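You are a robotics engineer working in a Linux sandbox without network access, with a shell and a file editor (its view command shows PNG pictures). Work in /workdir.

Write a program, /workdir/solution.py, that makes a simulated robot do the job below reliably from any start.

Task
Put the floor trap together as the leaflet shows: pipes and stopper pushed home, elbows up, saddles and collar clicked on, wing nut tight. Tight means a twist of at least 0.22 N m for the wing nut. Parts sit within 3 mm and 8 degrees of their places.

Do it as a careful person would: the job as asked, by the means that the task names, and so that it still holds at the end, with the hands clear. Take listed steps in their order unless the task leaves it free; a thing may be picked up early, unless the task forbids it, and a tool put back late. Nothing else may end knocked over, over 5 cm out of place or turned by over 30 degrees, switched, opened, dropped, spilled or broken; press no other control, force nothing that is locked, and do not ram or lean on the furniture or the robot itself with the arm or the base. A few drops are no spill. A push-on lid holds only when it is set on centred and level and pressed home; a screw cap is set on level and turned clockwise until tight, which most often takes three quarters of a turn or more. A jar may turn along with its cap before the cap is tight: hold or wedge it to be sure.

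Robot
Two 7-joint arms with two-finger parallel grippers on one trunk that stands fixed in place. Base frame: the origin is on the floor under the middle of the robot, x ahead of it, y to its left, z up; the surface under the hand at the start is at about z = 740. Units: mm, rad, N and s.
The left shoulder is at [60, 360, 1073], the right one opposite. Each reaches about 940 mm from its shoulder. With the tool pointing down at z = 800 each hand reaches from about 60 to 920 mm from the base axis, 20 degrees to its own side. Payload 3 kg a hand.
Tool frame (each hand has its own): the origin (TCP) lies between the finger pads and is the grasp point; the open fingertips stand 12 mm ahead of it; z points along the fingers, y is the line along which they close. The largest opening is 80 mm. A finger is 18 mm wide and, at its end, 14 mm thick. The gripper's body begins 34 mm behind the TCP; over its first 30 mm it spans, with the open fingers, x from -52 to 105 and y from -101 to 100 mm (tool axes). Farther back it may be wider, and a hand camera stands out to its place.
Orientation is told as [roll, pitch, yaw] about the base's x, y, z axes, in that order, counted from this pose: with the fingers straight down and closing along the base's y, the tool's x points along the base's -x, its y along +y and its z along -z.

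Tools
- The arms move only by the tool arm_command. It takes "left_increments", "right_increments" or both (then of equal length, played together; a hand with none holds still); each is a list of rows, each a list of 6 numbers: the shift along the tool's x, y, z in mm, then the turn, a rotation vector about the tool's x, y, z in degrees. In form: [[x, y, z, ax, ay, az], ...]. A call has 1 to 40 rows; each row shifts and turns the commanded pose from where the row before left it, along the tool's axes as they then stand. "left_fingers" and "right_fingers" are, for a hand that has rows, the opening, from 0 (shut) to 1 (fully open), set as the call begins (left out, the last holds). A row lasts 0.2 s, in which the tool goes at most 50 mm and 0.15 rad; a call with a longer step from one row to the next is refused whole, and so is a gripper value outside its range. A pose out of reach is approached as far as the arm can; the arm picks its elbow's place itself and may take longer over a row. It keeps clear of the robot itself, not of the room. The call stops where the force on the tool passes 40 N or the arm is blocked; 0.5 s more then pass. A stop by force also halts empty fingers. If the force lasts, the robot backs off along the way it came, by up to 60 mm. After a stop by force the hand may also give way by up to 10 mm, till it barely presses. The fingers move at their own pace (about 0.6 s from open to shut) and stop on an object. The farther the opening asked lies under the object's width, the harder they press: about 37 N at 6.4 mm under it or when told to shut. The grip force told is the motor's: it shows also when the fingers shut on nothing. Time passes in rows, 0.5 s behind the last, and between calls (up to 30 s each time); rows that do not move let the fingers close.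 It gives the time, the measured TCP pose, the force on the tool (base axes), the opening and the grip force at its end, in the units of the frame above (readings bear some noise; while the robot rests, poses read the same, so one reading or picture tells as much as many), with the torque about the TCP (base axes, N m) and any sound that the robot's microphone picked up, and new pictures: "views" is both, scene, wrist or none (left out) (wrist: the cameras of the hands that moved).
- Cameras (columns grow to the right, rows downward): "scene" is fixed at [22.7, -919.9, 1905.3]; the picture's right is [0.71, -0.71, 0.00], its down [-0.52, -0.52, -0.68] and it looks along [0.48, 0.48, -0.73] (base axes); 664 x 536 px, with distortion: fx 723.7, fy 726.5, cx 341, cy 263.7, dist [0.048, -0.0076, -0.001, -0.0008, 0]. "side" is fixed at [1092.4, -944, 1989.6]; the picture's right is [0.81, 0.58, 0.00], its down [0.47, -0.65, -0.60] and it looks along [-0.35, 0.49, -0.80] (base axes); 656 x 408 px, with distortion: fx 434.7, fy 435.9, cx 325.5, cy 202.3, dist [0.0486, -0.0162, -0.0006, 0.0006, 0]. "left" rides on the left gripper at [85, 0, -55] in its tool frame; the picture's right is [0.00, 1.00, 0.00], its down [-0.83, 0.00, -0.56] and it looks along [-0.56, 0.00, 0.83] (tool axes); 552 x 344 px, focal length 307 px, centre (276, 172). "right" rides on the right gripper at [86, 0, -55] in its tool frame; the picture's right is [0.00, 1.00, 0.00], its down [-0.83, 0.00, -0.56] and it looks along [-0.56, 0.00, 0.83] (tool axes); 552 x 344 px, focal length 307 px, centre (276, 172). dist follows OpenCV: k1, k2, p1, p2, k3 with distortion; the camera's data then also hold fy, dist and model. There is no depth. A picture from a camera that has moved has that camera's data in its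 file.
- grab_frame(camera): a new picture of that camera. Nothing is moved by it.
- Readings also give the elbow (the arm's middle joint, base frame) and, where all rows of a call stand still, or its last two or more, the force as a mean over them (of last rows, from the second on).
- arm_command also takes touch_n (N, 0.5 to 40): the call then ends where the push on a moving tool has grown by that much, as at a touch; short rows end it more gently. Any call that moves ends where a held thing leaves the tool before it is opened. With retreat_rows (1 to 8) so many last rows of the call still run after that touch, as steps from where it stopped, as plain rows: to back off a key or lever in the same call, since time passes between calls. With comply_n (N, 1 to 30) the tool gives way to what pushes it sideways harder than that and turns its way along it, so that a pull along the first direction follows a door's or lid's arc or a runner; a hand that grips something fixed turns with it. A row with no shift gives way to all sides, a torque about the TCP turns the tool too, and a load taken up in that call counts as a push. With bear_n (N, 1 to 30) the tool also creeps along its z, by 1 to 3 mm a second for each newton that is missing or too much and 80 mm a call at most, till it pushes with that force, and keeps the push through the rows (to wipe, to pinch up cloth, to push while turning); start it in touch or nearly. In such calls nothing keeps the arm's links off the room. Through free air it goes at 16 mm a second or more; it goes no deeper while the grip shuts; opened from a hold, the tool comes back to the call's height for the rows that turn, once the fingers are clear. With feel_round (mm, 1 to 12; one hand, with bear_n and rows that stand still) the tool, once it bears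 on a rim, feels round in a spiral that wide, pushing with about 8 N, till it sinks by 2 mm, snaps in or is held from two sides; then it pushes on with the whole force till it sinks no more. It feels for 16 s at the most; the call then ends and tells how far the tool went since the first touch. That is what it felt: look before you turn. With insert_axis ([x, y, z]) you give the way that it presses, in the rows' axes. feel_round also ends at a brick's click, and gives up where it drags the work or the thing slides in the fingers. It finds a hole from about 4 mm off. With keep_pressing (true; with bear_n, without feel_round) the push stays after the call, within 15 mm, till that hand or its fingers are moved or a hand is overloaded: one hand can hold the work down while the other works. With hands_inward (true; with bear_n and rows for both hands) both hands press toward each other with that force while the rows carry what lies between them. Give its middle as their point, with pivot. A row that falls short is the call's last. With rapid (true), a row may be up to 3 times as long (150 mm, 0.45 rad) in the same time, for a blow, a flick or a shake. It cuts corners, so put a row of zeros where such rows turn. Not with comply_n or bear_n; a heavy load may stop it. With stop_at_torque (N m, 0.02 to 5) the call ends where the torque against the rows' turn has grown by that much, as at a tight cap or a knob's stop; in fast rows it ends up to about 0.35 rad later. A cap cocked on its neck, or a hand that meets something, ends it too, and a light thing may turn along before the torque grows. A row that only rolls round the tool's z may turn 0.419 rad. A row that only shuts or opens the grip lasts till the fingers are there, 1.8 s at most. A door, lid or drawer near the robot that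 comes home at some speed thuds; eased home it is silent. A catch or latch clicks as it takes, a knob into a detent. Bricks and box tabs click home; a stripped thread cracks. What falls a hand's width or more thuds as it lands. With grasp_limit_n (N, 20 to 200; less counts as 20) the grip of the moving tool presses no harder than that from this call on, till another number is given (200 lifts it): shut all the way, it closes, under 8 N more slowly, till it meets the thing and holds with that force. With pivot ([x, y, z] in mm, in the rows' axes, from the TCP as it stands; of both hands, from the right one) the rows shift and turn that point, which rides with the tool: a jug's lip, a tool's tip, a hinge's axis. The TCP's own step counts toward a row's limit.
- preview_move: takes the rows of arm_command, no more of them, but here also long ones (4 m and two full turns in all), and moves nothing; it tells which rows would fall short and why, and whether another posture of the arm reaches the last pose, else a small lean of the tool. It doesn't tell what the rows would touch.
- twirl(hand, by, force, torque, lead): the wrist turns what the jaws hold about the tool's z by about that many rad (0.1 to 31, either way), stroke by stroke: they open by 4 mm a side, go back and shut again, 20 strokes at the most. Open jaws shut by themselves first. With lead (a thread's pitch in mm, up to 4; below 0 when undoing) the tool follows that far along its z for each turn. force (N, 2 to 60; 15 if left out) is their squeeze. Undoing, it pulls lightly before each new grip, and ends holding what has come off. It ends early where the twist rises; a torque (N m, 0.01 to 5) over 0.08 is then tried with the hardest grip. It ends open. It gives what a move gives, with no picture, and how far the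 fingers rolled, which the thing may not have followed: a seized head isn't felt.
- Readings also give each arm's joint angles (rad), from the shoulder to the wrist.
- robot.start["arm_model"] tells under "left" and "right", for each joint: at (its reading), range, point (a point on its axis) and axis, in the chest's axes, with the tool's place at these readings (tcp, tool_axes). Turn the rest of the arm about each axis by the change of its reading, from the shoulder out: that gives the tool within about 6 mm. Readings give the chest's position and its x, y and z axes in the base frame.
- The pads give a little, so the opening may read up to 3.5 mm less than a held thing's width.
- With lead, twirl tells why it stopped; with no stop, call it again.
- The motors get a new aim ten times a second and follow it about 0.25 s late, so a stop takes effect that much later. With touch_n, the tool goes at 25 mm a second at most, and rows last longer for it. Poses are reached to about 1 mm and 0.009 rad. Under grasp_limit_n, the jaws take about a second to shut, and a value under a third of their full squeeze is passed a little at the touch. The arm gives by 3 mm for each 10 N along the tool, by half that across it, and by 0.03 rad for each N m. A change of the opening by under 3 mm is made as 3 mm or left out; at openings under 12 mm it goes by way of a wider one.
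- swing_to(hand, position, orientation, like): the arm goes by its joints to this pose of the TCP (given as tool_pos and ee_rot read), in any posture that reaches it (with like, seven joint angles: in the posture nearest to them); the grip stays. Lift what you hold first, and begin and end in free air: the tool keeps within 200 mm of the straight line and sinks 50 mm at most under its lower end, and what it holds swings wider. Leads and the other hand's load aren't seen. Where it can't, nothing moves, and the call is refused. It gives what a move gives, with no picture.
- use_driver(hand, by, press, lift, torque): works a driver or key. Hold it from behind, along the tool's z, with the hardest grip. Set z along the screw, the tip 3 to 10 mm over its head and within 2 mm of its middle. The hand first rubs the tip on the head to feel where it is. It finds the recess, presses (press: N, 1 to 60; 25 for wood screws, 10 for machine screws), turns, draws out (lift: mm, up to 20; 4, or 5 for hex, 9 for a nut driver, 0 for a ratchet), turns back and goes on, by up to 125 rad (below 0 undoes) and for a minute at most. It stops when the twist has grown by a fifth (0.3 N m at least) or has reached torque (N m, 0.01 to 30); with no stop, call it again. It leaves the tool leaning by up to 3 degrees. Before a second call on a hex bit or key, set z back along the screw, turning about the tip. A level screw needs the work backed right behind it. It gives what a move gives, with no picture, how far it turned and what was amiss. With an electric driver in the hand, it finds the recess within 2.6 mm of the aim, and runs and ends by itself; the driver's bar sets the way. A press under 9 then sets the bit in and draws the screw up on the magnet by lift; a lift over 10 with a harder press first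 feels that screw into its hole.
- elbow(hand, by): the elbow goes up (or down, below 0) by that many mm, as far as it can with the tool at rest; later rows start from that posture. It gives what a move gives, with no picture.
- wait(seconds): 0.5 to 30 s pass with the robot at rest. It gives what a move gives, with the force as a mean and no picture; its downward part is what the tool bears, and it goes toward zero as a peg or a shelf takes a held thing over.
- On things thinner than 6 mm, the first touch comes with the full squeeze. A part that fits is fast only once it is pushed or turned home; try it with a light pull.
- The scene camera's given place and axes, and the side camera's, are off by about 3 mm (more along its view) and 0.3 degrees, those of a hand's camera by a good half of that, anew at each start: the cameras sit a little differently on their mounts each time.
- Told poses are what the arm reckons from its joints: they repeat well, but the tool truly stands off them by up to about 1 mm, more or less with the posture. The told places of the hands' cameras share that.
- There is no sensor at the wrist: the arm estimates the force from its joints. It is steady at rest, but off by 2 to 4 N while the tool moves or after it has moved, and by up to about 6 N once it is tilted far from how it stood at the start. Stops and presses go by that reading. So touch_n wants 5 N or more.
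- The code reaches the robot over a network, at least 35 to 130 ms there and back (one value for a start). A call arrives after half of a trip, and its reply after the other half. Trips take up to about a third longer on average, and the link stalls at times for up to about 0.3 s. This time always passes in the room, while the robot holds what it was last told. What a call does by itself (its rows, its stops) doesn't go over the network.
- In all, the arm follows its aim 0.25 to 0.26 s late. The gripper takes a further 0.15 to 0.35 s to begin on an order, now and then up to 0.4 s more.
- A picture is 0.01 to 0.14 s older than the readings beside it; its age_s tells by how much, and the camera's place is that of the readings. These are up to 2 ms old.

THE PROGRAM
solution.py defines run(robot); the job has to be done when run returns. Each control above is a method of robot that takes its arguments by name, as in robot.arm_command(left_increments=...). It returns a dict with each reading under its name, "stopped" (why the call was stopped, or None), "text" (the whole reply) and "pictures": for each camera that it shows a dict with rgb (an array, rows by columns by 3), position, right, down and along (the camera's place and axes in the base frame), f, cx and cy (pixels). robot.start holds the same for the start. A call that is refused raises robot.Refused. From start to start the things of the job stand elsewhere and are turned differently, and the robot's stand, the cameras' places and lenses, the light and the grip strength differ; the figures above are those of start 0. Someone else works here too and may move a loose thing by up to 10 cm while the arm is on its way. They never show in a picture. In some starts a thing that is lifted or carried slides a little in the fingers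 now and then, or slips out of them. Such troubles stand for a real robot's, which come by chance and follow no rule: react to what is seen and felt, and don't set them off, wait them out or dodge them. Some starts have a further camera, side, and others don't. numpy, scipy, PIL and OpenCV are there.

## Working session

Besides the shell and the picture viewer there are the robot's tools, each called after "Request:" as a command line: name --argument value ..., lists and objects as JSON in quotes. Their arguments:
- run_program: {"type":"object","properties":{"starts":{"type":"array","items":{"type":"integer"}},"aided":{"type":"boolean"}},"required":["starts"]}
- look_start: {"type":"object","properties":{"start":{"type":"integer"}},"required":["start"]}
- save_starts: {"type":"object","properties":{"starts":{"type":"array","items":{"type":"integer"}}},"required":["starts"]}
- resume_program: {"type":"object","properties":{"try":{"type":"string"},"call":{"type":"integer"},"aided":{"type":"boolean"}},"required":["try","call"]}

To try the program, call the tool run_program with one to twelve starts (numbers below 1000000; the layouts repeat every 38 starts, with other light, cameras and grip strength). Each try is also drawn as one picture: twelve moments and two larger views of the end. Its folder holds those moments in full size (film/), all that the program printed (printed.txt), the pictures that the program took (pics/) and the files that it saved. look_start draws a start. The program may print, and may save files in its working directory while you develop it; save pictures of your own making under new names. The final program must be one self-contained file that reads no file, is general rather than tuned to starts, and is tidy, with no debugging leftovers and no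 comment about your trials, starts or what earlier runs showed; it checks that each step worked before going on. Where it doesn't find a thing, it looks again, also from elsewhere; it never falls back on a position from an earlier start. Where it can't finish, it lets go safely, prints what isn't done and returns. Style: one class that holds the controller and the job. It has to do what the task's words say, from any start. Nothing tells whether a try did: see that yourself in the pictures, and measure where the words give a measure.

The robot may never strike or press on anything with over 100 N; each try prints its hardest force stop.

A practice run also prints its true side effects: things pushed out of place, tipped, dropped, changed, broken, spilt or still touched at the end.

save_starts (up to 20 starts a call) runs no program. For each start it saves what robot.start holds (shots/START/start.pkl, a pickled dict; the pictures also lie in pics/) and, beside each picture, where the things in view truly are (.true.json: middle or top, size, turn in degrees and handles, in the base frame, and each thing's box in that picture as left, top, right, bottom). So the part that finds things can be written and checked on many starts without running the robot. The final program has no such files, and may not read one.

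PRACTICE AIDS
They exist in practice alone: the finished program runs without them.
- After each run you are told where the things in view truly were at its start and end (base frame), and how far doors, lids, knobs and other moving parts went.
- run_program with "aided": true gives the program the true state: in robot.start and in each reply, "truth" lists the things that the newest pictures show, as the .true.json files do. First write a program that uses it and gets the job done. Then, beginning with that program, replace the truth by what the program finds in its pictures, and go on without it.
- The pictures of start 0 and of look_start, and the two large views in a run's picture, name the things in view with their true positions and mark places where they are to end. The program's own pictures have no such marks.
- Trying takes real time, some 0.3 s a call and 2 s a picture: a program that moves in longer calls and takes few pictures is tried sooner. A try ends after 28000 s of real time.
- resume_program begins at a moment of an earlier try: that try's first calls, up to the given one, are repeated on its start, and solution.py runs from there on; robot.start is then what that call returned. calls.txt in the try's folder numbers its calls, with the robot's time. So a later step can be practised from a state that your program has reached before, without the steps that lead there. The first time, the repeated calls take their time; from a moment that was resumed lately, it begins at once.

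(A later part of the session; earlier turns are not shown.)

```bash
cd /workdir && cat src/p1*.py src/p2*.py
```

```text
from contextlib import suppress
from itertools import product
from types import SimpleNamespace as Record

import cv2
import numpy as np
from scipy.spatial.transform import Rotation

# ---------------------------------------------------------------- poses (4 x 4, mm and degrees)

X, Y, Z = np.eye(3)


def shift(x=0.0, y=0.0, z=0.0):
    pose = np.eye(4)
    pose[:3, 3] = x, y, z
    return pose


def turn(axis, degrees):
    pose = np.eye(4)
    pose[:3, :3] = cv2.Rodrigues(np.radians(degrees) * np.asarray(axis, float))[0]
    return pose


def turns(axis, step):
    return np.array([turn(axis, degrees) for degrees in range(0, 360, step)])


def nudge(six):
    """The pose of a shift followed by a rotation vector."""
    return shift(*six[:3]) @ turn(six[3:], 1.0)


def inverse(pose):
    back = np.eye(4)
    back[:3, :3] = pose[:3, :3].T
    back[:3, 3] = -pose[:3, :3].T @ pose[:3, 3]
    return back


def difference(a, b):
    """The shift and rotation vector, in the axes of a, that lead from a to b."""
    step = inverse(a) @ b
    return np.r_[step[:3, 3], Rotation.from_matrix(step[:3, :3]).as_rotvec(degrees=True)]


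def apply(pose, points):
    return points @ pose[:3, :3].T + pose[:3, 3]


def norm(v):
    return np.sqrt(np.sum(np.square(v), axis=-1))


def unit(v):
    return v / np.maximum(norm(v), 1e-9)[..., None]


def angle(a, b):
    return np.degrees(np.arccos(np.clip(unit(a) @ unit(b), -1, 1)))


def heading(v):
    return np.degrees(np.arctan2(v[1], v[0]))


def lattice(*axes):
    return np.stack(np.meshgrid(*axes, indexing="ij"), -1).reshape(-1, len(axes))


# ---------------------------------------------------------------- solids, extruded along their own z

def tube(inner, outer, low, high, at=np.eye(4)):
    return Record(at=at, back=inverse(at), low=low, high=high, inner=inner, outer=outer, corners=None)


def prism(corners, low, high, at=np.eye(4)):
    """A convex prism; the corners run counter-clockwise."""
    corners = np.array(corners, float)
    sides = unit(np.roll(corners, -1, 0) - corners)
    normals = np.c_[sides[:, 1], -sides[:, 0]]
    return Record(at=at, back=inverse(at), low=low, high=high, corners=corners,
                  normals=normals, offsets=np.sum(normals * corners, 1))


def box(x0, x1, y0, y1, low, high, at=np.eye(4)):
    return prism([(x0, y0), (x1, y0), (x1, y1), (x0, y1)], low, high, at)


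def placed(solids, pose):
    return [Record(**{**vars(s), "at": pose @ s.at, "back": s.back @ inverse(pose)}) for s in solids]


def distance(solids, points):
    """The distance of each point from the nearest solid, negative inside; never too large."""
    nearest = np.full(len(points), np.inf)
    for s in solids:
        p = apply(s.back, points)
        along = np.maximum(s.low - p[:, 2], p[:, 2] - s.high)
        if s.corners is None:
            radius = np.hypot(p[:, 0], p[:, 1])
            across = np.maximum(radius - s.outer, s.inner - radius) if s.inner else radius - s.outer
        else:
            across = (p[:, :2] @ s.normals.T - s.offsets).max(1)
        outside = np.hypot(np.maximum(along, 0), np.maximum(across, 0))
        nearest = np.minimum(nearest, outside + np.minimum(np.maximum(along, across), 0))
    return nearest


def inset(slab, pose, points):
    """How far within the rim of a level prism at this pose the points lie, seen from above."""
    return (slab.offsets - apply(inverse(pose), points)[..., :2] @ slab.normals.T).min(-1)


def first_hit(solids, eye, rays, shrink=0.0):
    """How many ray lengths from the eye each ray first meets a solid."""
    nearest = np.full(len(rays), np.inf)
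    for s in solids:
        o, d = apply(s.back, eye), rays @ s.at[:3, :3] + 1e-9
        ends = (s.low + shrink - o[2]) / d[:, 2], (s.high - shrink - o[2]) / d[:, 2]
        enter, leave = np.maximum(np.minimum(*ends), 0), np.maximum(*ends)
        if s.corners is None:
            a, b, c = d[:, 0] ** 2 + d[:, 1] ** 2, d[:, :2] @ o[:2], o[:2] @ o[:2]
            half = np.sqrt(np.maximum(b * b - a * (c - (s.outer - shrink) ** 2), 0))
            enter, leave = np.maximum(enter, (-b - half) / a), np.minimum(leave, (-b + half) / a)
            if s.inner:
                half = np.sqrt(np.maximum(b * b - a * (c - (s.inner + shrink) ** 2), 0))
                enter = np.where(np.abs(enter * a + b) < half, (-b + half) / a, enter)
        else:
            rate = d[:, :2] @ s.normals.T + 1e-12
            cross = (s.offsets - shrink - s.normals @ o[:2]) / rate
            enter = np.maximum(enter, np.where(rate < 0, cross, 0).max(1))
            leave = np.minimum(leave, np.where(rate > 0, cross, np.inf).min(1))
        nearest = np.where(enter < leave, np.minimum(nearest, enter), nearest)
    return nearest


def outline(solids, eye, spacing):
    """Points and tangents along the edges and the limbs that the solids show to an eye."""
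    points, tangents = [], []
    for s in solids:
        lines, own, ways = [], [], []
        if s.corners is None:
            for radius in filter(None, (s.inner, s.outer)):
                a = np.linspace(0, 2 * np.pi, max(8, int(2 * np.pi * radius / spacing)), endpoint=False)
                for z in (s.low, s.high):
                    own.append(np.c_[radius * np.cos(a), radius * np.sin(a), 0 * a + z])
                    ways.append(np.c_[-np.sin(a), np.cos(a), 0 * a])
            o = apply(s.back, eye)
            a = np.arctan2(o[1], o[0]) + np.array([1, -1]) * np.arccos(min(1, s.outer / (norm(o[:2]) + 1e-9)))
            posts = s.outer * np.c_[np.cos(a), np.sin(a)]
        else:
            posts = s.corners
            lines = [((*a, z), (*b, z)) for a, b in zip(posts, np.roll(posts, -1, 0)) for z in (s.low, s.high)]
        for a, b in np.array(lines + [((*p, s.low), (*p, s.high)) for p in posts]):
            count = int(norm(b - a) / spacing + 0.3)
            own.append(a + np.outer((np.arange(count) + 0.5) / max(count, 1), b - a))
            ways.append(np.tile(unit(b - a), (count, 1)))
        points.append(apply(s.at, np.vstack(own)))
        tangents.append(np.vstack(ways) @ s.at[:3, :3].T)
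    return np.vstack(points), np.vstack(tangents)


# ---------------------------------------------------------------- the arm and the hand

DOWN = np.diag([-1.0, 1.0, -1.0, 1.0])  # the tool with its fingers straight down
PAD = 4.0  # the middle of the pads lies this far ahead of the TCP
CAMERA = shift(85, 0, -55) @ turn(Y, -34) @ turn(Z, 90)  # the hand's camera, about, in the tool's frame


def arm_chain(start, hand):
    model, chest = start["arm_model"][hand], np.eye(4)
    chest[:3, :3], chest[:3, 3] = np.transpose(start["chest axes"]), start["chest position"]
    tool = shift(*model["tcp"])
    tool[:3, :3] = Rotation.from_matrix(np.transpose(model["tool_axes"])).as_matrix()
    return Record(at=np.array(model["at"]), limits=np.array(model["range"]), tool=chest @ tool,
                  points=apply(chest, np.array(model["point"])), axes=unit(np.array(model["axis"])) @ chest[:3, :3].T)


def forward(chain, joints):
    """For rows of joint angles: the tool's poses, and a point on each joint's axis and that axis."""
    count = len(joints)
    vectors = (joints - chain.at)[:, :, None] * chain.axes
    turns = Rotation.from_rotvec(vectors.reshape(-1, 3)).as_matrix().reshape(count, 7, 3, 3)
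    steps = np.tile(np.eye(4), (count, 7, 1, 1))
    steps[..., :3, :3], steps[..., :3, 3] = turns, chain.points - np.einsum("nkij,kj->nki", turns, chain.points)
    for k in range(1, 7):
        steps[:, k] = steps[:, k - 1] @ steps[:, k]
    points = np.einsum("nkij,kj->nki", steps[..., :3, :3], chain.points) + steps[..., :3, 3]
    return steps[:, 6] @ chain.tool, points, np.einsum("nkij,kj->nki", steps[..., :3, :3], chain.axes)


def postures(chain, tools):
    """Joint angles, with the elbow up, for each of the tool's poses, and whether they reach it with room to spare."""
    tools = np.asarray(tools)
    joints = np.tile([0.0, 0.5, 0.0, 1.7, 0.0, 0.9, 0.0], (len(tools), 1))
    away = tools[:, :3, 3] - 150 * tools[:, :3, 2] - chain.points[0]
    joints[:, 0] = np.arctan2(away[:, 1], away[:, 0]) * np.sign(chain.axes[0, 2])
    straighten = np.array([0, 0, 1.0, 0, 0.3, 0, 0])
    for step in range(16):
        now, points, axes = forward(chain, joints)
        twist = Rotation.from_matrix(tools[:, :3, :3] @ now[:, :3, :3].transpose(0, 2, 1))
        if step == 0:
            quaternion = twist.as_quat()
            joints[:, 6] = 2 * np.arctan2(np.sum(quaternion[:, :3] * axes[:, 6], 1), quaternion[:, 3])
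            continue
        error = np.c_[(tools[:, :3, 3] - now[:, :3, 3]) / 300, twist.as_rotvec()]
        jacobian = np.concatenate([np.cross(axes, now[:, None, :3, 3] - points) / 300, axes], 2)
        pull = straighten * 0.02 * 0.6 ** step
        damping = pull + (0.02 * 0.6 ** step + 0.1 * norm(error) ** 2)[:, None]
        normal = jacobian @ jacobian.transpose(0, 2, 1) + damping[:, None] * np.eye(7)
        joints += np.linalg.solve(normal, jacobian @ error[..., None] - (pull * joints)[..., None])[..., 0]
        joints[:, 3] = np.maximum(joints[:, 3], 0.53)
    middle = chain.limits[6].mean()
    joints[:, 6] = (joints[:, 6] - middle + np.pi) % (2 * np.pi) - np.pi + middle
    spare = np.minimum(joints - chain.limits[:, 0], chain.limits[:, 1] - joints).min(1)
    return joints, (norm(error) < 3e-3) & (spare > 0.1) & (joints[:, 3] > 0.58)
```

```bash
cd /workdir && cat src/p3*.py src/p4*.py
```

```text
# ---------------------------------------------------------------- the things of the job

TABLE, BOARD = 740.0, 12.0  # the table's height, and the thickness of the trap's board
LYING = turn(Y, 90)  # puts a solid's z along x
ACROSS = np.array([[0, 0, 1, 0], [1, 0, 0, 0], [0, 1, 0, 0], [0, 0, 0, 1.0]])  # a profile in y and z
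BENCH = box(-198, 470, -598, 598, -60, -BOARD)  # the bench top, in the frame of the trap that is screwed onto it
INLETS, BLANK = (-72, 72, -144), 144  # where the sockets point


def trap_solids():
    """The origin lies on the board, under the rod; the outlet's socket points along x."""
    solids = [box(-164.5, 104.5, -194.4, 194.4, -BOARD, 0), tube(51.6, 55, 0, 105), tube(0, 4, 0, 169.8),
              tube(27.3, 29, 50, 85, shift(z=62) @ LYING)]
    solids += [tube(22.3, 24, 50, 81, turn(Z, a) @ shift(z=25) @ LYING) for a in (*INLETS, BLANK)]
    for foot in (turn(Z, a) @ shift(103, y) for a in INLETS for y in (31, -31)):
        solids += [tube(0, 8, 0, 3, foot), tube(0, 3.2, 3, 21, foot)]
    return solids


def saddle_solids():
    a = np.radians(np.linspace(0, 180, 9))
    arch = [prism([(r * np.cos(k), 22 + r * np.sin(k)) for r, k in ((21.2, u), (26.5, u), (26.5, v), (21.2, v))],
                  -7, 7, ACROSS) for u, v in zip(a, a[1:])]
    return arch + [box(-6.8, 6.8, -13.8, 13.8, 45, 57.6)] + [tube(5, 7.8, 0, 24, shift(y=y)) for y in (31, -31)]


def octagon(radius):
    a = np.radians(22.5 + 45 * np.arange(8))
    return radius / np.cos(np.pi / 8) * np.c_[np.cos(a), np.sin(a)]


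def finger_solids(width):
    """Both fingers, in the tool's frame."""
    near = width / 2
    tip = [(near, -8), (near + 14, -8), (near + 13, 12), (near, 12)]
    root = [(near + 4, -34), (near + 25, -34), (near + 24, -22), (near + 14, -8), (near + 2, -8)]
    return [prism(profile, -half, half, turn(Z, a) @ ACROSS) for a in (0, 180) for profile, half in ((tip, 9), (root, 10.5))]


def rest(height, pitch=0.0, roll=0.0):
    return shift(z=height) @ turn(Y, pitch) @ turn(X, roll)


def pinch(frame, width, cost=0.0, gap=6.0):
    """A place where the pads can take a part: at the frame's origin, closing along its y."""
    return Record(frame=frame, width=width, cost=cost, opening=min(80.0, width + 2 * gap))


def kind(solids, colour, rests, pinches=(), count=1, yaws=range(0, 360, 15), twins=turns(Z, 360), holder=(), slides=False):
    """A kind of thing. It rests on a surface in one of these ways, of which the first is in its holder, if it has one;
    these yaws make it look different there, and the twins are the turns that leave it alike."""
    return Record(solids=solids, colour=colour, rests=np.array(rests), pinches=pinches, count=count, yaws=np.array(yaws),
                  twins=twins, holder=list(holder), slides=slides, points=outline(solids, 1000 * Z, 6)[0], grips=None,
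                  postures={})


WING = [(7, 3.2), (17.2, 5.5), (21.7, 17.9), (14.2, 21.1), (7, 11.4)]
KINDS = {
    "trap": kind(trap_solids(), "brown", [rest(BOARD)], yaws=range(0, 360, 10)),
    "leaflet": kind([box(0, 3, -210, 210, 0, 297)], "pale", [rest(1, 26.8)], yaws=range(-60, 61, 5),
                    holder=[box(-8, 8, -228, 228, 0, 303, rest(1, 26.8))]),
    "lid": kind(
        [tube(4.4, 50, 0, 7), tube(4.4, 58, 7, 11), tube(4.4, 16, 11, 25)], "pale", [rest(0)],
        [pinch(turn(Z, a) @ shift(z=z), 32, (z - 21) / 5, 9) for a in range(0, 180, 30) for z in (21, 23.5)],
        yaws=[0], twins=turns(Z, 10)),
    "branch": kind(
        [tube(16.8, 20, -97.5, -31.5, LYING), tube(0, 23.5, -31.5, 0, LYING), tube(21.7, 23.5, -10, 52),
         tube(0, 15, -19, -10), box(-17, 17, -17, 17, -25, -19.3)], "pale", [rest(25, -3.3)],
        [pinch(shift(z=z) @ turn(Z, a), 47, (z - 19) / 12 + abs(a) / 30) for z in (19, 31, 43) for a in (0, 30, -30, 90)]
        + [pinch(shift(-52), 40, 1.0)], count=3, yaws=range(0, 360, 10)),
    "outlet": kind(
        [tube(21.8, 25, -50, 26, LYING), tube(25.1, 28.5, 26, 50, LYING)], "pale", [rest(31.3, -1.7), rest(27.3, -2.6)],
        [pinch(shift(x) @ turn(X, roll), width, cost, gap)
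         for x, width, cost in ((-34, 50, 1), (-18, 50, 0.4), (-2, 50, 0), (12, 50, 0.2), (38, 57, 0.6))
         for roll, gap in ((0, 6), (0, 15), (15, 11), (-15, 11))],
        twins=turns(X, 5), holder=[box(-48, 32, -33, 33, 0, 14)]),
    "stopper": kind(
        [tube(0, 20, -21.5, -3.4, LYING), prism(octagon(22.7), -3.4, 21.5, LYING)], "pale", [rest(22.7)],
        [pinch(shift(x, 0, z), 45.4, (x - 10) / 15 + z / 10) for x in (10, 13.5, 17) for z in (0, 6)]
        + [pinch(shift(z=z) @ turn(Z, 90), 43, 1.0) for z in (3, 15)] + [pinch(shift(4), 45.4, 3)], twins=turns(X, 45)),
    "collar": kind(
        [tube(55.4, 58.8, 0, 8), tube(51.6, 58.8, 8, 38)], "grey", [rest(0)],
        [pinch(turn(Z, a) @ shift(0, 54, z), 9.6, (z - 31) / 10) for a in range(0, 360, 20) for z in (31, 35)],
        yaws=[0], twins=turns(Z, 10)),
    "baffle": kind(
        [box(-2, 2, -42, 42, 0, 69.5), box(-2, 2, -16, 16, 69.5, 86)], "blue", [rest(4.2, 2.1)],
        [pinch(shift(z=80.5), 32), pinch(shift(z=82.5), 32, 0.5)] + [pinch(shift(x, 0, 81), 32, 4) for x in (8.5, -8.5)],
        twins=turns(Z, 180), holder=[box(-18, 18, -50, 50, 0, 21)]),
    "bung": kind(
        [tube(0, 17, 0, 3), tube(0, 19.8, 2.6, 14), tube(0, 23.5, 14, 17), box(-14.7, 14.7, -5.8, 5.8, 17, 32.6)], "red", [rest(0)],
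        [pinch(shift(z=z) @ turn(Z, a), width, (z - 27) / 10 + a / 200) for z in (27, 30.5) for a, width in ((0, 12), (90, 30))]
        + [pinch(shift(z=15.5) @ turn(Z, a), 47, 1.5) for a in range(0, 180, 15)],
        count=3, yaws=range(0, 180, 15), twins=turns(Z, 180), slides=True),
    "saddle": kind(
        saddle_solids(), "black", [rest(8.3, 91), rest(0)],
        [pinch(shift(x, 0, z), 28, abs(x) / 10 + (z - 53) / 10) for x in (0, 5, -5) for z in (53, 56)]
        + [pinch(shift(-5, y, 8), 15.6, 1) for y in (31, -31)] + [pinch(shift(-5, 0, 49.5) @ turn(X, 90), 17, 1)]
        + [pinch(shift(-5, 0, 22) @ turn(X, a) @ shift(y=23), 7.5, 1.5) for a in (32, 148)],
        count=3, twins=turns(Z, 180), slides=True),
    "nut": kind(
        [tube(4.15, 9, 0, 12)] + [prism(WING, -2, 2, turn(Z, a) @ turn(X, 90)) for a in (0, 180)], "brass", [rest(0)],
        [pinch(shift(z=z), 18, (z - 11) / 3 + (8 - gap) / 4, gap) for z in (11, 13.5) for gap in (8, 4)]
        + [pinch(shift(z=17) @ turn(Z, 90), 43, 3)], yaws=range(0, 180, 15), twins=turns(Z, 180), slides=True),
}


def middle_of(kind, pose):
    return apply(pose, (kind.points.min(0) + kind.points.max(0)) / 2)


def nearest_twin(kind, pose, other):
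    """Of the poses in which a part looks as in this one, the one that is turned least against another."""
    poses = pose @ kind.twins
    return poses[np.sum(poses[:, :3, :3] * other[:3, :3], (1, 2)).argmax()]


def off_rest(kind, poses):
    """By how many degrees a part in each of these poses is tilted against its nearest way of resting."""
    return np.degrees(np.arccos(np.clip(poses[..., 2, :3] @ kind.rests[:, 2, :3].T, -1, 1))).min(-1)


def lie(kind, up):
    """The pose in which a part stands over the origin with this direction of its own upwards."""
    pose = turn(unit(np.cross(up, Z) + 1e-6 * X), angle(up, Z))
    return shift(*-middle_of(kind, pose)[:2], -apply(pose, kind.points)[:, 2].min()) @ pose


def tumbles(kind):
    """Poses that stand for all the ways in which a fallen part may lie."""
    ups = list(kind.rests[:, 2, :3])
    for up in unit(np.array(sorted(lattice(*[range(-3, 4)] * 3), key=norm)[1:])):
        if angle(np.vstack(np.array(ups) @ kind.twins[:, :3, :3]), up).min() > 18:
            ups.append(up)
    return [lie(kind, up) for up in ups]


def goal(name, seats, way, depth, force, anvil, spread=0, snaps=False, lean=50, drop=0):
    """Where a part goes: the poses that count as its place, each with a cost, and the last stretch of its way there.
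    It takes a push of up to this force; fingertips, this far spread, can press on it at the anvil. It drops the rest."""
    return Record(kind=KINDS[name], name=name, seats=np.array([seat for seat, _ in seats]), costs=[cost for _, cost in seats],
                  way=way, depth=depth, force=force, anvil=anvil, spread=spread, snaps=snaps, lean=lean, drop=drop)


def upright(name, place, step, depth, force, anvil, **more):
    return goal(name, [(place @ yaw, 0) for yaw in turns(Z, step)], -Z, depth, force, anvil, **more)


def socket(name, bearing, radius, height, depth, back, rolls=(0,), spread=0):
    place = turn(Z, bearing) @ shift(radius, 0, height)
    seats = [(place @ turn(X, roll), abs(roll) / 60) for roll in rolls]
    return goal(name, seats, -place[:3, 0], depth, 34, back * X, spread, snaps=True)


def leaflet_steps():
    """The goals in the leaflet's order, in the trap's frame."""
    return [
        upright("baffle", shift(24, 0, 56), 180, 49, 0, 86 * Z, lean=85, drop=21),
        socket("outlet", 0, 109, 62, 26, 50, range(-40, 41, 10), spread=42),
        socket("stopper", BLANK, 80.5, 25, 22, 21.5, (0, 15, -15)),
        *(socket("branch", a, 156.5, 25.6, 22, 23.5) for a in INLETS),
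        *(upright("saddle", turn(Z, a) @ shift(103, 0, 3), 180, 20, 34, 57.6 * Z, snaps=True) for a in INLETS),
        *(upright("bung", turn(Z, a) @ shift(156.5, 0, 63) @ turn(Z, 90 - a), 180, 14, 24, 32.6 * Z) for a in INLETS),
        upright("collar", shift(z=97), 20, 8, 6, (13, 0, 38), spread=80, snaps=True),
        upright("lid", shift(z=128), 30, 42, 12, 25 * Z, spread=16),
        upright("nut", shift(z=161), 30, 9, 6, None, lean=1, drop=8),
    ]


# ---------------------------------------------------------------- fitting models to the edges in pictures

def make_view(picture, tool, width):
    told = np.eye(4)
    told[:3] = np.transpose([picture[name] for name in ("right", "down", "along", "position")])
    told[:3, :3] = Rotation.from_matrix(told[:3, :3]).as_matrix()
    rgb = cv2.GaussianBlur(np.asarray(picture["rgb"], np.float32), (0, 0), 0.7) + 12
    return Record(tool=tool, told=told, pose=told, f=picture["f"], centre=np.array([picture["cx"], picture["cy"]]) - 0.5,
                  size=np.array(rgb.shape[1::-1]), rgb=rgb, likeness={}, fingers=placed(finger_solids(width), tool),
                  slopes=[cv2.Sobel(rgb, -1, dx, 1 - dx, scale=0.125) for dx in (1, 0)])


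def project(view, points):
    """Pixels and depths of points, and which of them lie within the picture."""
    seen = (points - view.pose[:3, 3]) @ view.pose[:3, :3]
    depth = np.maximum(seen[..., 2], 1.0)
    pixels = view.centre + view.f * seen[..., :2] / depth[..., None]
    return pixels, depth, (depth > 20) & np.all((pixels > 2) & (pixels < view.size - 3), axis=-1)


def sample(image, pixels):
    pixels = pixels.astype(np.float32)
    return cv2.remap(image, pixels[..., 0], pixels[..., 1], cv2.INTER_LINEAR, borderMode=cv2.BORDER_REPLICATE)


def visible_edges(view, solids, others):
    """The model's edge points that a view shows: each with its pixel, its outward normal there, and a weight."""
    eye = view.pose[:3, 3]
    away = np.median([norm(s.at[:3, 3] - eye) for s in solids])
    points, tangents = outline(solids, eye, np.clip(4 * away / view.f, 1.2, 5))
    inside = project(view, points)[2]
    points, tangents = points[inside], tangents[inside]
    rays = points - eye
    sides, length = unit(np.cross(rays, tangents)), norm(rays)
    one, other = (first_hit(solids, eye, rays + k * sides) for k in (0.7, -0.7))
    sides[other > one] *= -1
    beyond = np.maximum(one, other) * length - length
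    free = (first_hit(others, eye, rays, -1.0) * length > length - 4) & (first_hit(view.fingers, eye, rays, -1.5) > 1)
    creased = np.abs(one + other - 2) * length > 0.45
    keep = free & creased & (beyond > -1.5) & (norm(np.cross(unit(rays), tangents)) > 0.25)
    points, tangents, sides = points[keep], tangents[keep], sides[keep]
    pixels, depth, _ = project(view, points)
    normals = unit(project(view, points + 0.1 * tangents)[0] - pixels)[:, ::-1] * [1, -1]
    gain = 10 * np.sum((project(view, points + 0.1 * sides)[0] - pixels) * normals, 1, keepdims=True)
    _, patch, crowd = np.unique(pixels // 3 @ (1, 1000), return_inverse=True, return_counts=True)
    rim = beyond[keep] > 5
    return Record(points=points, pixels=pixels, normals=normals * np.sign(gain), rates=sides * np.abs(gain), rim=rim,
                  weights=np.where(rim, 1.0, 0.35) / crowd[patch], slack=np.hypot(0.6, 0.25 * view.f / depth))


def edge_peaks(view, edges, steps):
    """Across each edge point, at these offsets in pixels: how clear an edge peaks there, and exactly where."""
    at = edges.pixels[:, None] + edges.normals[:, None] * steps[:, None]
    dx, dy = (sample(slope, at) for slope in view.slopes)
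    nx, ny = edges.normals.T[:, :, None, None]
    across, along = norm(dx * nx + dy * ny), norm(dy * nx - dx * ny)
    before, after = np.roll(across, 1, 1), np.roll(across, -1, 1)
    strength = (across - 1.5 * along) / sample(view.rgb, at).mean(2) - 0.008
    strength = np.maximum(strength, 0) * (across >= before) * (across > after)
    strength[:, [0, -1]] = 0
    offset = 0.5 * (after - before) / np.maximum(2 * across - before - after, 1e-6)
    return strength / (strength + 0.03), steps + np.clip(offset, -0.5, 0.5) * (steps[1] - steps[0])


def best_offsets(clarity, places, rates, weights, slack, prior, generator):
    """The motion, in standard deviations, that brings most edge points onto peaks: by annealed random search."""
    count, middle = rates.shape[1], places.shape[1] // 2
    mean, spread = np.zeros(count), np.eye(count) * 1.2
    rows = np.arange(len(rates))[:, None] * places.shape[1]
    for stage in range(6):
        tolerance = max(1.0, 0.22 * np.median(norm(rates @ spread))) / 0.7
        blurred = clarity.astype(np.float32)
        for _ in range(3):
            wider = cv2.GaussianBlur(clarity.astype(np.float32), (0, 1), tolerance, borderType=cv2.BORDER_CONSTANT)
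            blurred = np.minimum(wider * tolerance * 2.5, cv2.dilate(blurred, np.ones((1, 2 * int(tolerance) + 1))))
        tries = mean + generator.standard_normal((900 if stage == 0 else 300, count)) @ spread.T
        tries[0], tries[1] = mean, 0
        columns = np.clip(rates @ tries.T / 0.7 + middle + 0.5, 0, 2 * middle).astype(int)
        scores = weights @ blurred.ravel()[rows + columns] / weights.sum() - prior * np.sum((tries - 0) ** 2, 1)
        best = tries[np.argsort(-scores)[:20]]
        mean = best[0]
        spread = np.linalg.cholesky((best - mean).T @ (best - mean) / 20 + 0.05 * spread @ spread.T)
    return mean


def fit(solids, pose, frame, leeway, views, others=(), rounds=3):
    """Moves a model, by about so many mm and degrees in a frame's axes, till its edges lie on those in the views."""
    leeway = np.array(leeway, float)
    free, total, generator = leeway > 0, np.zeros(6), np.random.default_rng(0)
    result = Record(pose=pose, quality=0.0, seen=0.0, moved=total, information=np.zeros((6, 6)))
    for stage in range(rounds):
        model = placed(solids, result.pose)
        sights = [(view, visible_edges(view, model, others)) for view in views]
        sights = [(view, edges) for view, edges in sights if len(edges.points) > 3]
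        if not sights:
            result.quality = 0.0
            break
        points, push, weights, slack = (np.concatenate([getattr(edges, name) for _, edges in sights])
                                        for name in ("points", "rates", "weights", "slack"))
        twist = np.radians(np.cross(points - frame[:3, 3] - frame[:3, :3] @ total[:3], push))
        full = np.c_[push @ frame[:3, :3], twist @ frame[:3, :3]]
        rates, scale = (full * leeway)[:, free], (1.0, 0.25, 0.0)[min(stage, 2)]
        steps = 0.7 * np.arange(-(reach := int(np.clip(3.5 * scale * norm(rates).max(), 7, 90))), reach + 1)
        clarity, places = map(np.vstack, zip(*(edge_peaks(view, edges, steps) for view, edges in sights)))
        step = np.zeros(free.sum())
        if scale:
            few = slice(None, None, 1 + len(rates) // 350)
            step = scale * best_offsets(clarity[few], places[few], scale * rates[few], weights[few], slack[few],
                                        0.004 * scale ** 2, generator)
        for width in (1.6, 1.3, 1.0, 1.0):
            gaps = places - (rates @ step)[:, None]
            support = clarity * np.exp(-0.5 * (gaps / (width * slack[:, None])) ** 2)
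            pick = np.arange(len(gaps)), support.argmax(1)
            trust = weights * support[pick] / slack ** 2 * min(0.3, 60 / len(rates))
            normal = (rates.T * trust) @ rates + np.eye(len(step))
            step += np.linalg.solve(normal, rates.T @ (trust * gaps[pick]) - step - total[free] / leeway[free])
        total[free] += step * leeway[free]
        result = Record(pose=frame @ nudge(total) @ inverse(frame) @ pose, quality=weights @ support[pick] / weights.sum(),
                        seen=weights.sum(), moved=total, information=(full.T * trust) @ full)
    return result


def calibrate(views, trap, others=()):
    """From one hand's views of the trap: how its camera truly sits on its mount, and where the trap stands."""
    mount, doubt = np.zeros(6), np.array([3, 3, 3, 0.2, 0.2, 0.2, 9, 9, 0.5, 0.02, 0.02, 3])
    for leeway in ([4, 4, 4, 0.4, 0.4, 1.0], [1.5, 1.5, 1.5, 0.4, 0.4, 0.5]):
        frame = trap @ shift(z=40)
        normal = np.diag(doubt ** -2.0)
        pull = -normal @ np.r_[mount, 0, 0, trap[2, 3] - TABLE - BOARD, 0, 0, 0]
        for view in views:
            view.pose = view.told @ nudge(mount)
            found = fit(KINDS["trap"].solids, trap, frame, leeway, [view], others)
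            if found.quality > 0.25 and found.seen > 300:
                camera = inverse(frame) @ view.pose
                effect = np.transpose([difference(np.eye(4), camera @ nudge(e) @ inverse(camera)) for e in np.eye(6) / 100])
                rates = np.c_[-100 * effect, np.eye(6)]
                noise = np.linalg.inv(found.information + 0.01 * np.eye(6)) + np.diag([0.25] * 3 + [0.05] * 3) ** 2
                normal += rates.T @ np.linalg.solve(noise, rates)
                pull += rates.T @ np.linalg.solve(noise, found.moved)
        step = np.linalg.solve(normal, pull)
        mount, trap = mount + step[:6], trap @ shift(*step[6:9]) @ turn(Z, step[11])
    for view in views:
        view.pose = view.told @ nudge(mount)
    return mount, trap


def pad_offset(views):
    """How far the open fingers truly stand from the told TCP, in the tool's axes."""
    pads = [box(-9.4, 9.4, *sorted((k * 40.5, k * 48.7)), -4.8, 9.1) for k in (1, -1)]
    riding = [Record(**{**vars(view), "pose": inverse(view.tool) @ view.pose, "fingers": []}) for view in views]
    return fit(pads, np.eye(4), np.eye(4), [1.2, 1.2, 1.2, 0, 0, 0], riding).pose
```

```bash
cd /workdir && cat src/p5*.py
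```

```text
# ---------------------------------------------------------------- finding things by their colours

CELL, LAYER, CORNER, CELLS = 4.0, 6.0, np.array([380.0, -780.0]), (190, 390)  # the grid over the table
SPOTS = lattice(*(a + CELL * np.arange(n) for a, n in zip(CORNER, CELLS)), [TABLE]).reshape(*CELLS, 3)
ANY = (-9, 9)
COLOURS = {  # against the table's wood: the ranges of greyness, redness, brightness and gloom
    "pale": ((0.19, 0.55), (-1, 0.0), (-0.9, 9), ANY),
    "grey": ((0.15, 0.55), (-1, 0.0), (-9, 0.45), ANY),
    "black": ((-9, 0.55), (-1, 0.05), (-9, 0.3), (0.25, 9)),
    "blue": ((0.47, 9), (-1, 0.0), ANY, ANY),
    "red": (ANY, (0.25, 9), ANY, ANY),
    "brass": ((-9, -0.2), (-1, 0.3), ANY, ANY),
    "brown": ((-0.04, 0.17), (0.022, 0.2), (-9, 0.2), ANY),
}


def tones(rgb):
    red, green, blue = np.moveaxis(np.log(rgb), -1, 0)
    brightness = (red + green + blue) / 3
    return np.stack([blue - red, red - green, brightness, blue - red - brightness / 5], -1)


def wood_tones(views):
    """The tones of the table, which fills most of these views."""
    grid = lattice(np.arange(500, 950, 8.0), np.arange(-600, 600, 8.0), [TABLE])
    pixels = [(view, *project(view, grid)) for view in views]
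    found = np.vstack([tones(sample(view.rgb, at[inside][None])[0]) for view, at, _, inside in pixels if inside.any()])
    return np.median(found[found[:, 0] < np.percentile(found[:, 0], 55)], 0)


def likeness(view, colour):
    """For each pixel, from 0 to 1, how much it looks like the colour."""
    if colour not in view.likeness:
        low, high = np.transpose(COLOURS[colour])
        tone = tones(view.rgb) - view.wood
        inside = np.minimum(tone - low, high - tone) / [0.1, 0.05, 0.4, 0.1]
        view.likeness[colour] = np.clip(0.5 + inside.min(-1), 0, 1).astype(np.float32)
    return view.likeness[colour]


def uncovered(view, solids):
    """A picture that is 0 where the fingers or these solids show, and 1 elsewhere."""
    mask = np.ones(view.rgb.shape[:2], np.float32)
    for solid in (*view.fingers, *solids):
        pixels, depth, inside = project(view, outline([solid], view.pose[:3, 3], 8)[0])
        if inside.any():
            hull = cv2.convexHull(pixels[depth > 20].round().astype(np.int32))
            cv2.fillConvexPoly(mask, hull, 0)
    return cv2.erode(mask, np.ones((3, 3)))


def colour_volume(views, colour, known, layers):
    """For the cells of each layer over the table: how well the views that see them agree on the colour there."""
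    sums = np.zeros((layers, *CELLS, 2), np.float32)
    for view in views:
        free = uncovered(view, known)
        image = np.dstack([likeness(view, colour) * free, free])
        lens = np.array([[view.f, 0, view.centre[0]], [0, view.f, view.centre[1]], [0, 0, 1]]) @ inverse(view.pose)[:3]
        for k in range(layers):
            plane = lens @ [[0, CELL, CORNER[0]], [CELL, 0, CORNER[1]], [0, 0, TABLE + (k + 0.5) * LAYER], [0, 0, 1]]
            depth = plane[2, 0] * np.arange(CELLS[1]) + plane[2, 1] * np.arange(CELLS[0])[:, None] + plane[2, 2]
            layer = cv2.warpPerspective(image, plane, CELLS[::-1], flags=cv2.INTER_LINEAR | cv2.WARP_INVERSE_MAP)
            sums[k] += layer * np.where(depth > 20, (300 / np.maximum(depth, 200)) ** 2, 0).astype(np.float32)[..., None]
    return (sums[..., 0] / (sums[..., 1] + 0.25)) ** 2


def stencil(solids, count=140):
    """Points inside a resting model, its pipes filled, and points just around it, low enough to lie within the layers."""
    solids = [tube(0, s.outer, s.low, s.high, s.at) if s.corners is None and s.inner < 30 else s for s in solids]
    edges = outline(solids, 1000 * Z, 10)[0]
    low, high = edges.min(0) - [14, 14, 0], np.minimum(edges.max(0) + [14, 14, 0], [999, 999, 83])
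    points = np.random.default_rng(0).uniform(np.maximum(low, [-999, -999, 0]), high, (20000, 3))
    gaps = distance(solids, points)
    return points[gaps < 0.5][:count], points[(gaps > 5) & (gaps < 13)][:count]


def guesses(kind, resting, yaws, volume, floor, allowed, count):
    """The poses, on a floor this high over the table, at which the kind's shape best fills its colour's volume."""
    inside, around = stencil(placed(kind.solids, resting))
    points = np.vstack([inside, around])
    weights = np.r_[np.full(len(inside), 1 / len(inside)), np.full(len(around), -0.7 / len(around))].astype(np.float32)
    rows, columns = np.nonzero(allowed)
    a, b, c, d = rows.min(), rows.max() + 1, columns.min(), columns.max() + 1
    padded, scores = np.pad(volume, ((0, 0), (70, 70), (70, 70))), []
    for yaw in yaws:
        cells = (apply(shift(z=floor) @ turn(Z, yaw), points) / [CELL, CELL, LAYER] + [70.5, 70.5, 0]).astype(int)
        scores.append(sum(w * padded[k, a + i:b + i, c + j:d + j] for w, (i, j, k) in zip(weights, cells)))
    scores, found = np.array(scores) * allowed[a:b, c:d], []
    for _ in range(count):
        k, i, j = np.unravel_index(scores.argmax(), scores.shape)
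        if scores[k, i, j] > 0.01:
            found.append((scores[k, i, j], shift(*SPOTS[a + i, c + j] + floor * Z) @ turn(Z, yaws[k]) @ resting))
        scores[np.arange(k - 2, k + 3) % len(yaws), max(i - 4, 0):i + 5, max(j - 4, 0):j + 5] = 0
    return found


def contrast(solids, colour, views, others):
    """How much more of the colour the views show just inside the model's outline than just outside it."""
    gains = [np.zeros(1)]
    for view in views:
        edges = visible_edges(view, solids, others)
        if (rim := edges.rim).any():
            steps = edges.normals[rim, None] * edges.slack[rim, None, None] * np.array([-2.6, 2.6])[:, None]
            gains.append(sample(likeness(view, colour), edges.pixels[rim, None] + steps) @ [1, -1])
    return np.concatenate(gains).mean()


def best_views(views, point, others, count):
    """The views that show a point nearest and unhidden."""
    def rank(view):
        eye, (pixel, depth, inside) = view.pose[:3, 3], project(view, point)
        hidden = first_hit([*view.fingers, *others], eye, (point - eye)[None])[0] < 0.9
        return depth * (1 + (np.abs(pixel - view.centre) / view.centre).max() ** 4) + 1e3 * hidden + 1e4 * (not inside)

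    return sorted(views, key=rank)[:count]


def settle(kind, pose, views, others, leeway, rounds=3, tilting=False):
    """Fits a thing that rests on a level surface, or one that may also tilt and rise, and rates the fit."""
    middle = middle_of(kind, pose)
    spin = 140 * leeway / max(50.0, norm(np.ptp(kind.points, axis=0)))
    leeway = [leeway, leeway, 0.5 * leeway * tilting, spin * tilting, spin * tilting, spin * (tilting or len(kind.yaws) > 1)]
    ends = [middle] if kind.pinches else [middle + side * kind.points[:, 1].max() * pose[:3, 1] for side in (-0.9, 0.9)]
    views = [view for end in ends for view in best_views(views, np.minimum(end, (np.inf, np.inf, TABLE + 50)), others, 4)]
    found = fit(kind.solids, pose, shift(*middle), leeway, views, others, rounds)
    found.score = found.quality + 0.5 * contrast(placed(kind.solids, found.pose), kind.colour, views, others)
    return found


def refine(kind, pose, views, others, tilting=False):
    """The best of the fits that start from a pose, with the thing turned about and, if it is large, moved sideways."""
    middle, leeway = shift(*middle_of(kind, pose)), 3 if kind.pinches else 6
    tries = [middle @ turn(Z, yaw) @ inverse(middle) @ pose for yaw in kind.yaws if yaw % (45 if kind.pinches else 180) == 0]
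    if tilting:
        tries += [pose @ turn(axis, by) for axis in (X, Y, Z) for by in (20, -20, 45, -45, 90, -90, 180)]
    if not kind.pinches:
        tries = [pose @ shift(y=y) for pose in tries for y in range(-120, 121, 24)]
    best = max((settle(kind, pose, views, others, leeway, 2, tilting) for pose in tries), key=lambda found: found.score)
    return settle(kind, best.pose, views, others, 1.5, 3, tilting)


def overlap(kind, pose, solids):
    """The share of a model's outline that lies within these solids."""
    return np.mean(distance(solids, apply(pose, kind.points)) < -1.5)


def search(kind, views, known, floors, count=1, fallen=False):
    """The best rated places, apart from each other, where things of a kind rest or, if fallen, lie anyhow.
    The floors tell, for each height over the table, the cells at which a thing may stand at that height."""
    volume = colour_volume(views, kind.colour, known, 16)
    lies, yaws, each = (tumbles(kind), range(0, 360, 15), 2) if fallen else (kind.rests, kind.yaws, 3 + 4 * count)
    tries = [guess for resting in lies for floor, allowed in floors.items() if allowed.any()
             for guess in guesses(kind, resting, yaws, volume, floor, allowed, each)]
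    tries = [pose for _, pose in sorted(tries, key=lambda guess: -guess[0])[:6 + 6 * count + 48 * fallen]]
    leeway, fits = 4 if kind.pinches else 15, []
    for _ in range(2):
        fits += [settle(kind, pose, views, known, leeway, 2, fallen) for pose in tries]
        fits.sort(key=lambda found: -found.score)
        tries = [found.pose for found in fits[:1 + 2 * count + 9 * fallen]]
    places, taken = [], list(known)
    for found in fits:
        apart = all(norm(middle_of(kind, found.pose) - middle_of(kind, other.pose)) > 36 for other in places)
        if len(places) < count and apart and overlap(kind, found.pose, taken) < 0.03:
            places.append(refine(kind, found.pose, views, known, fallen))
            taken += placed(kind.solids, places[-1].pose)
    for view in views:
        view.likeness.clear()
    return places
```

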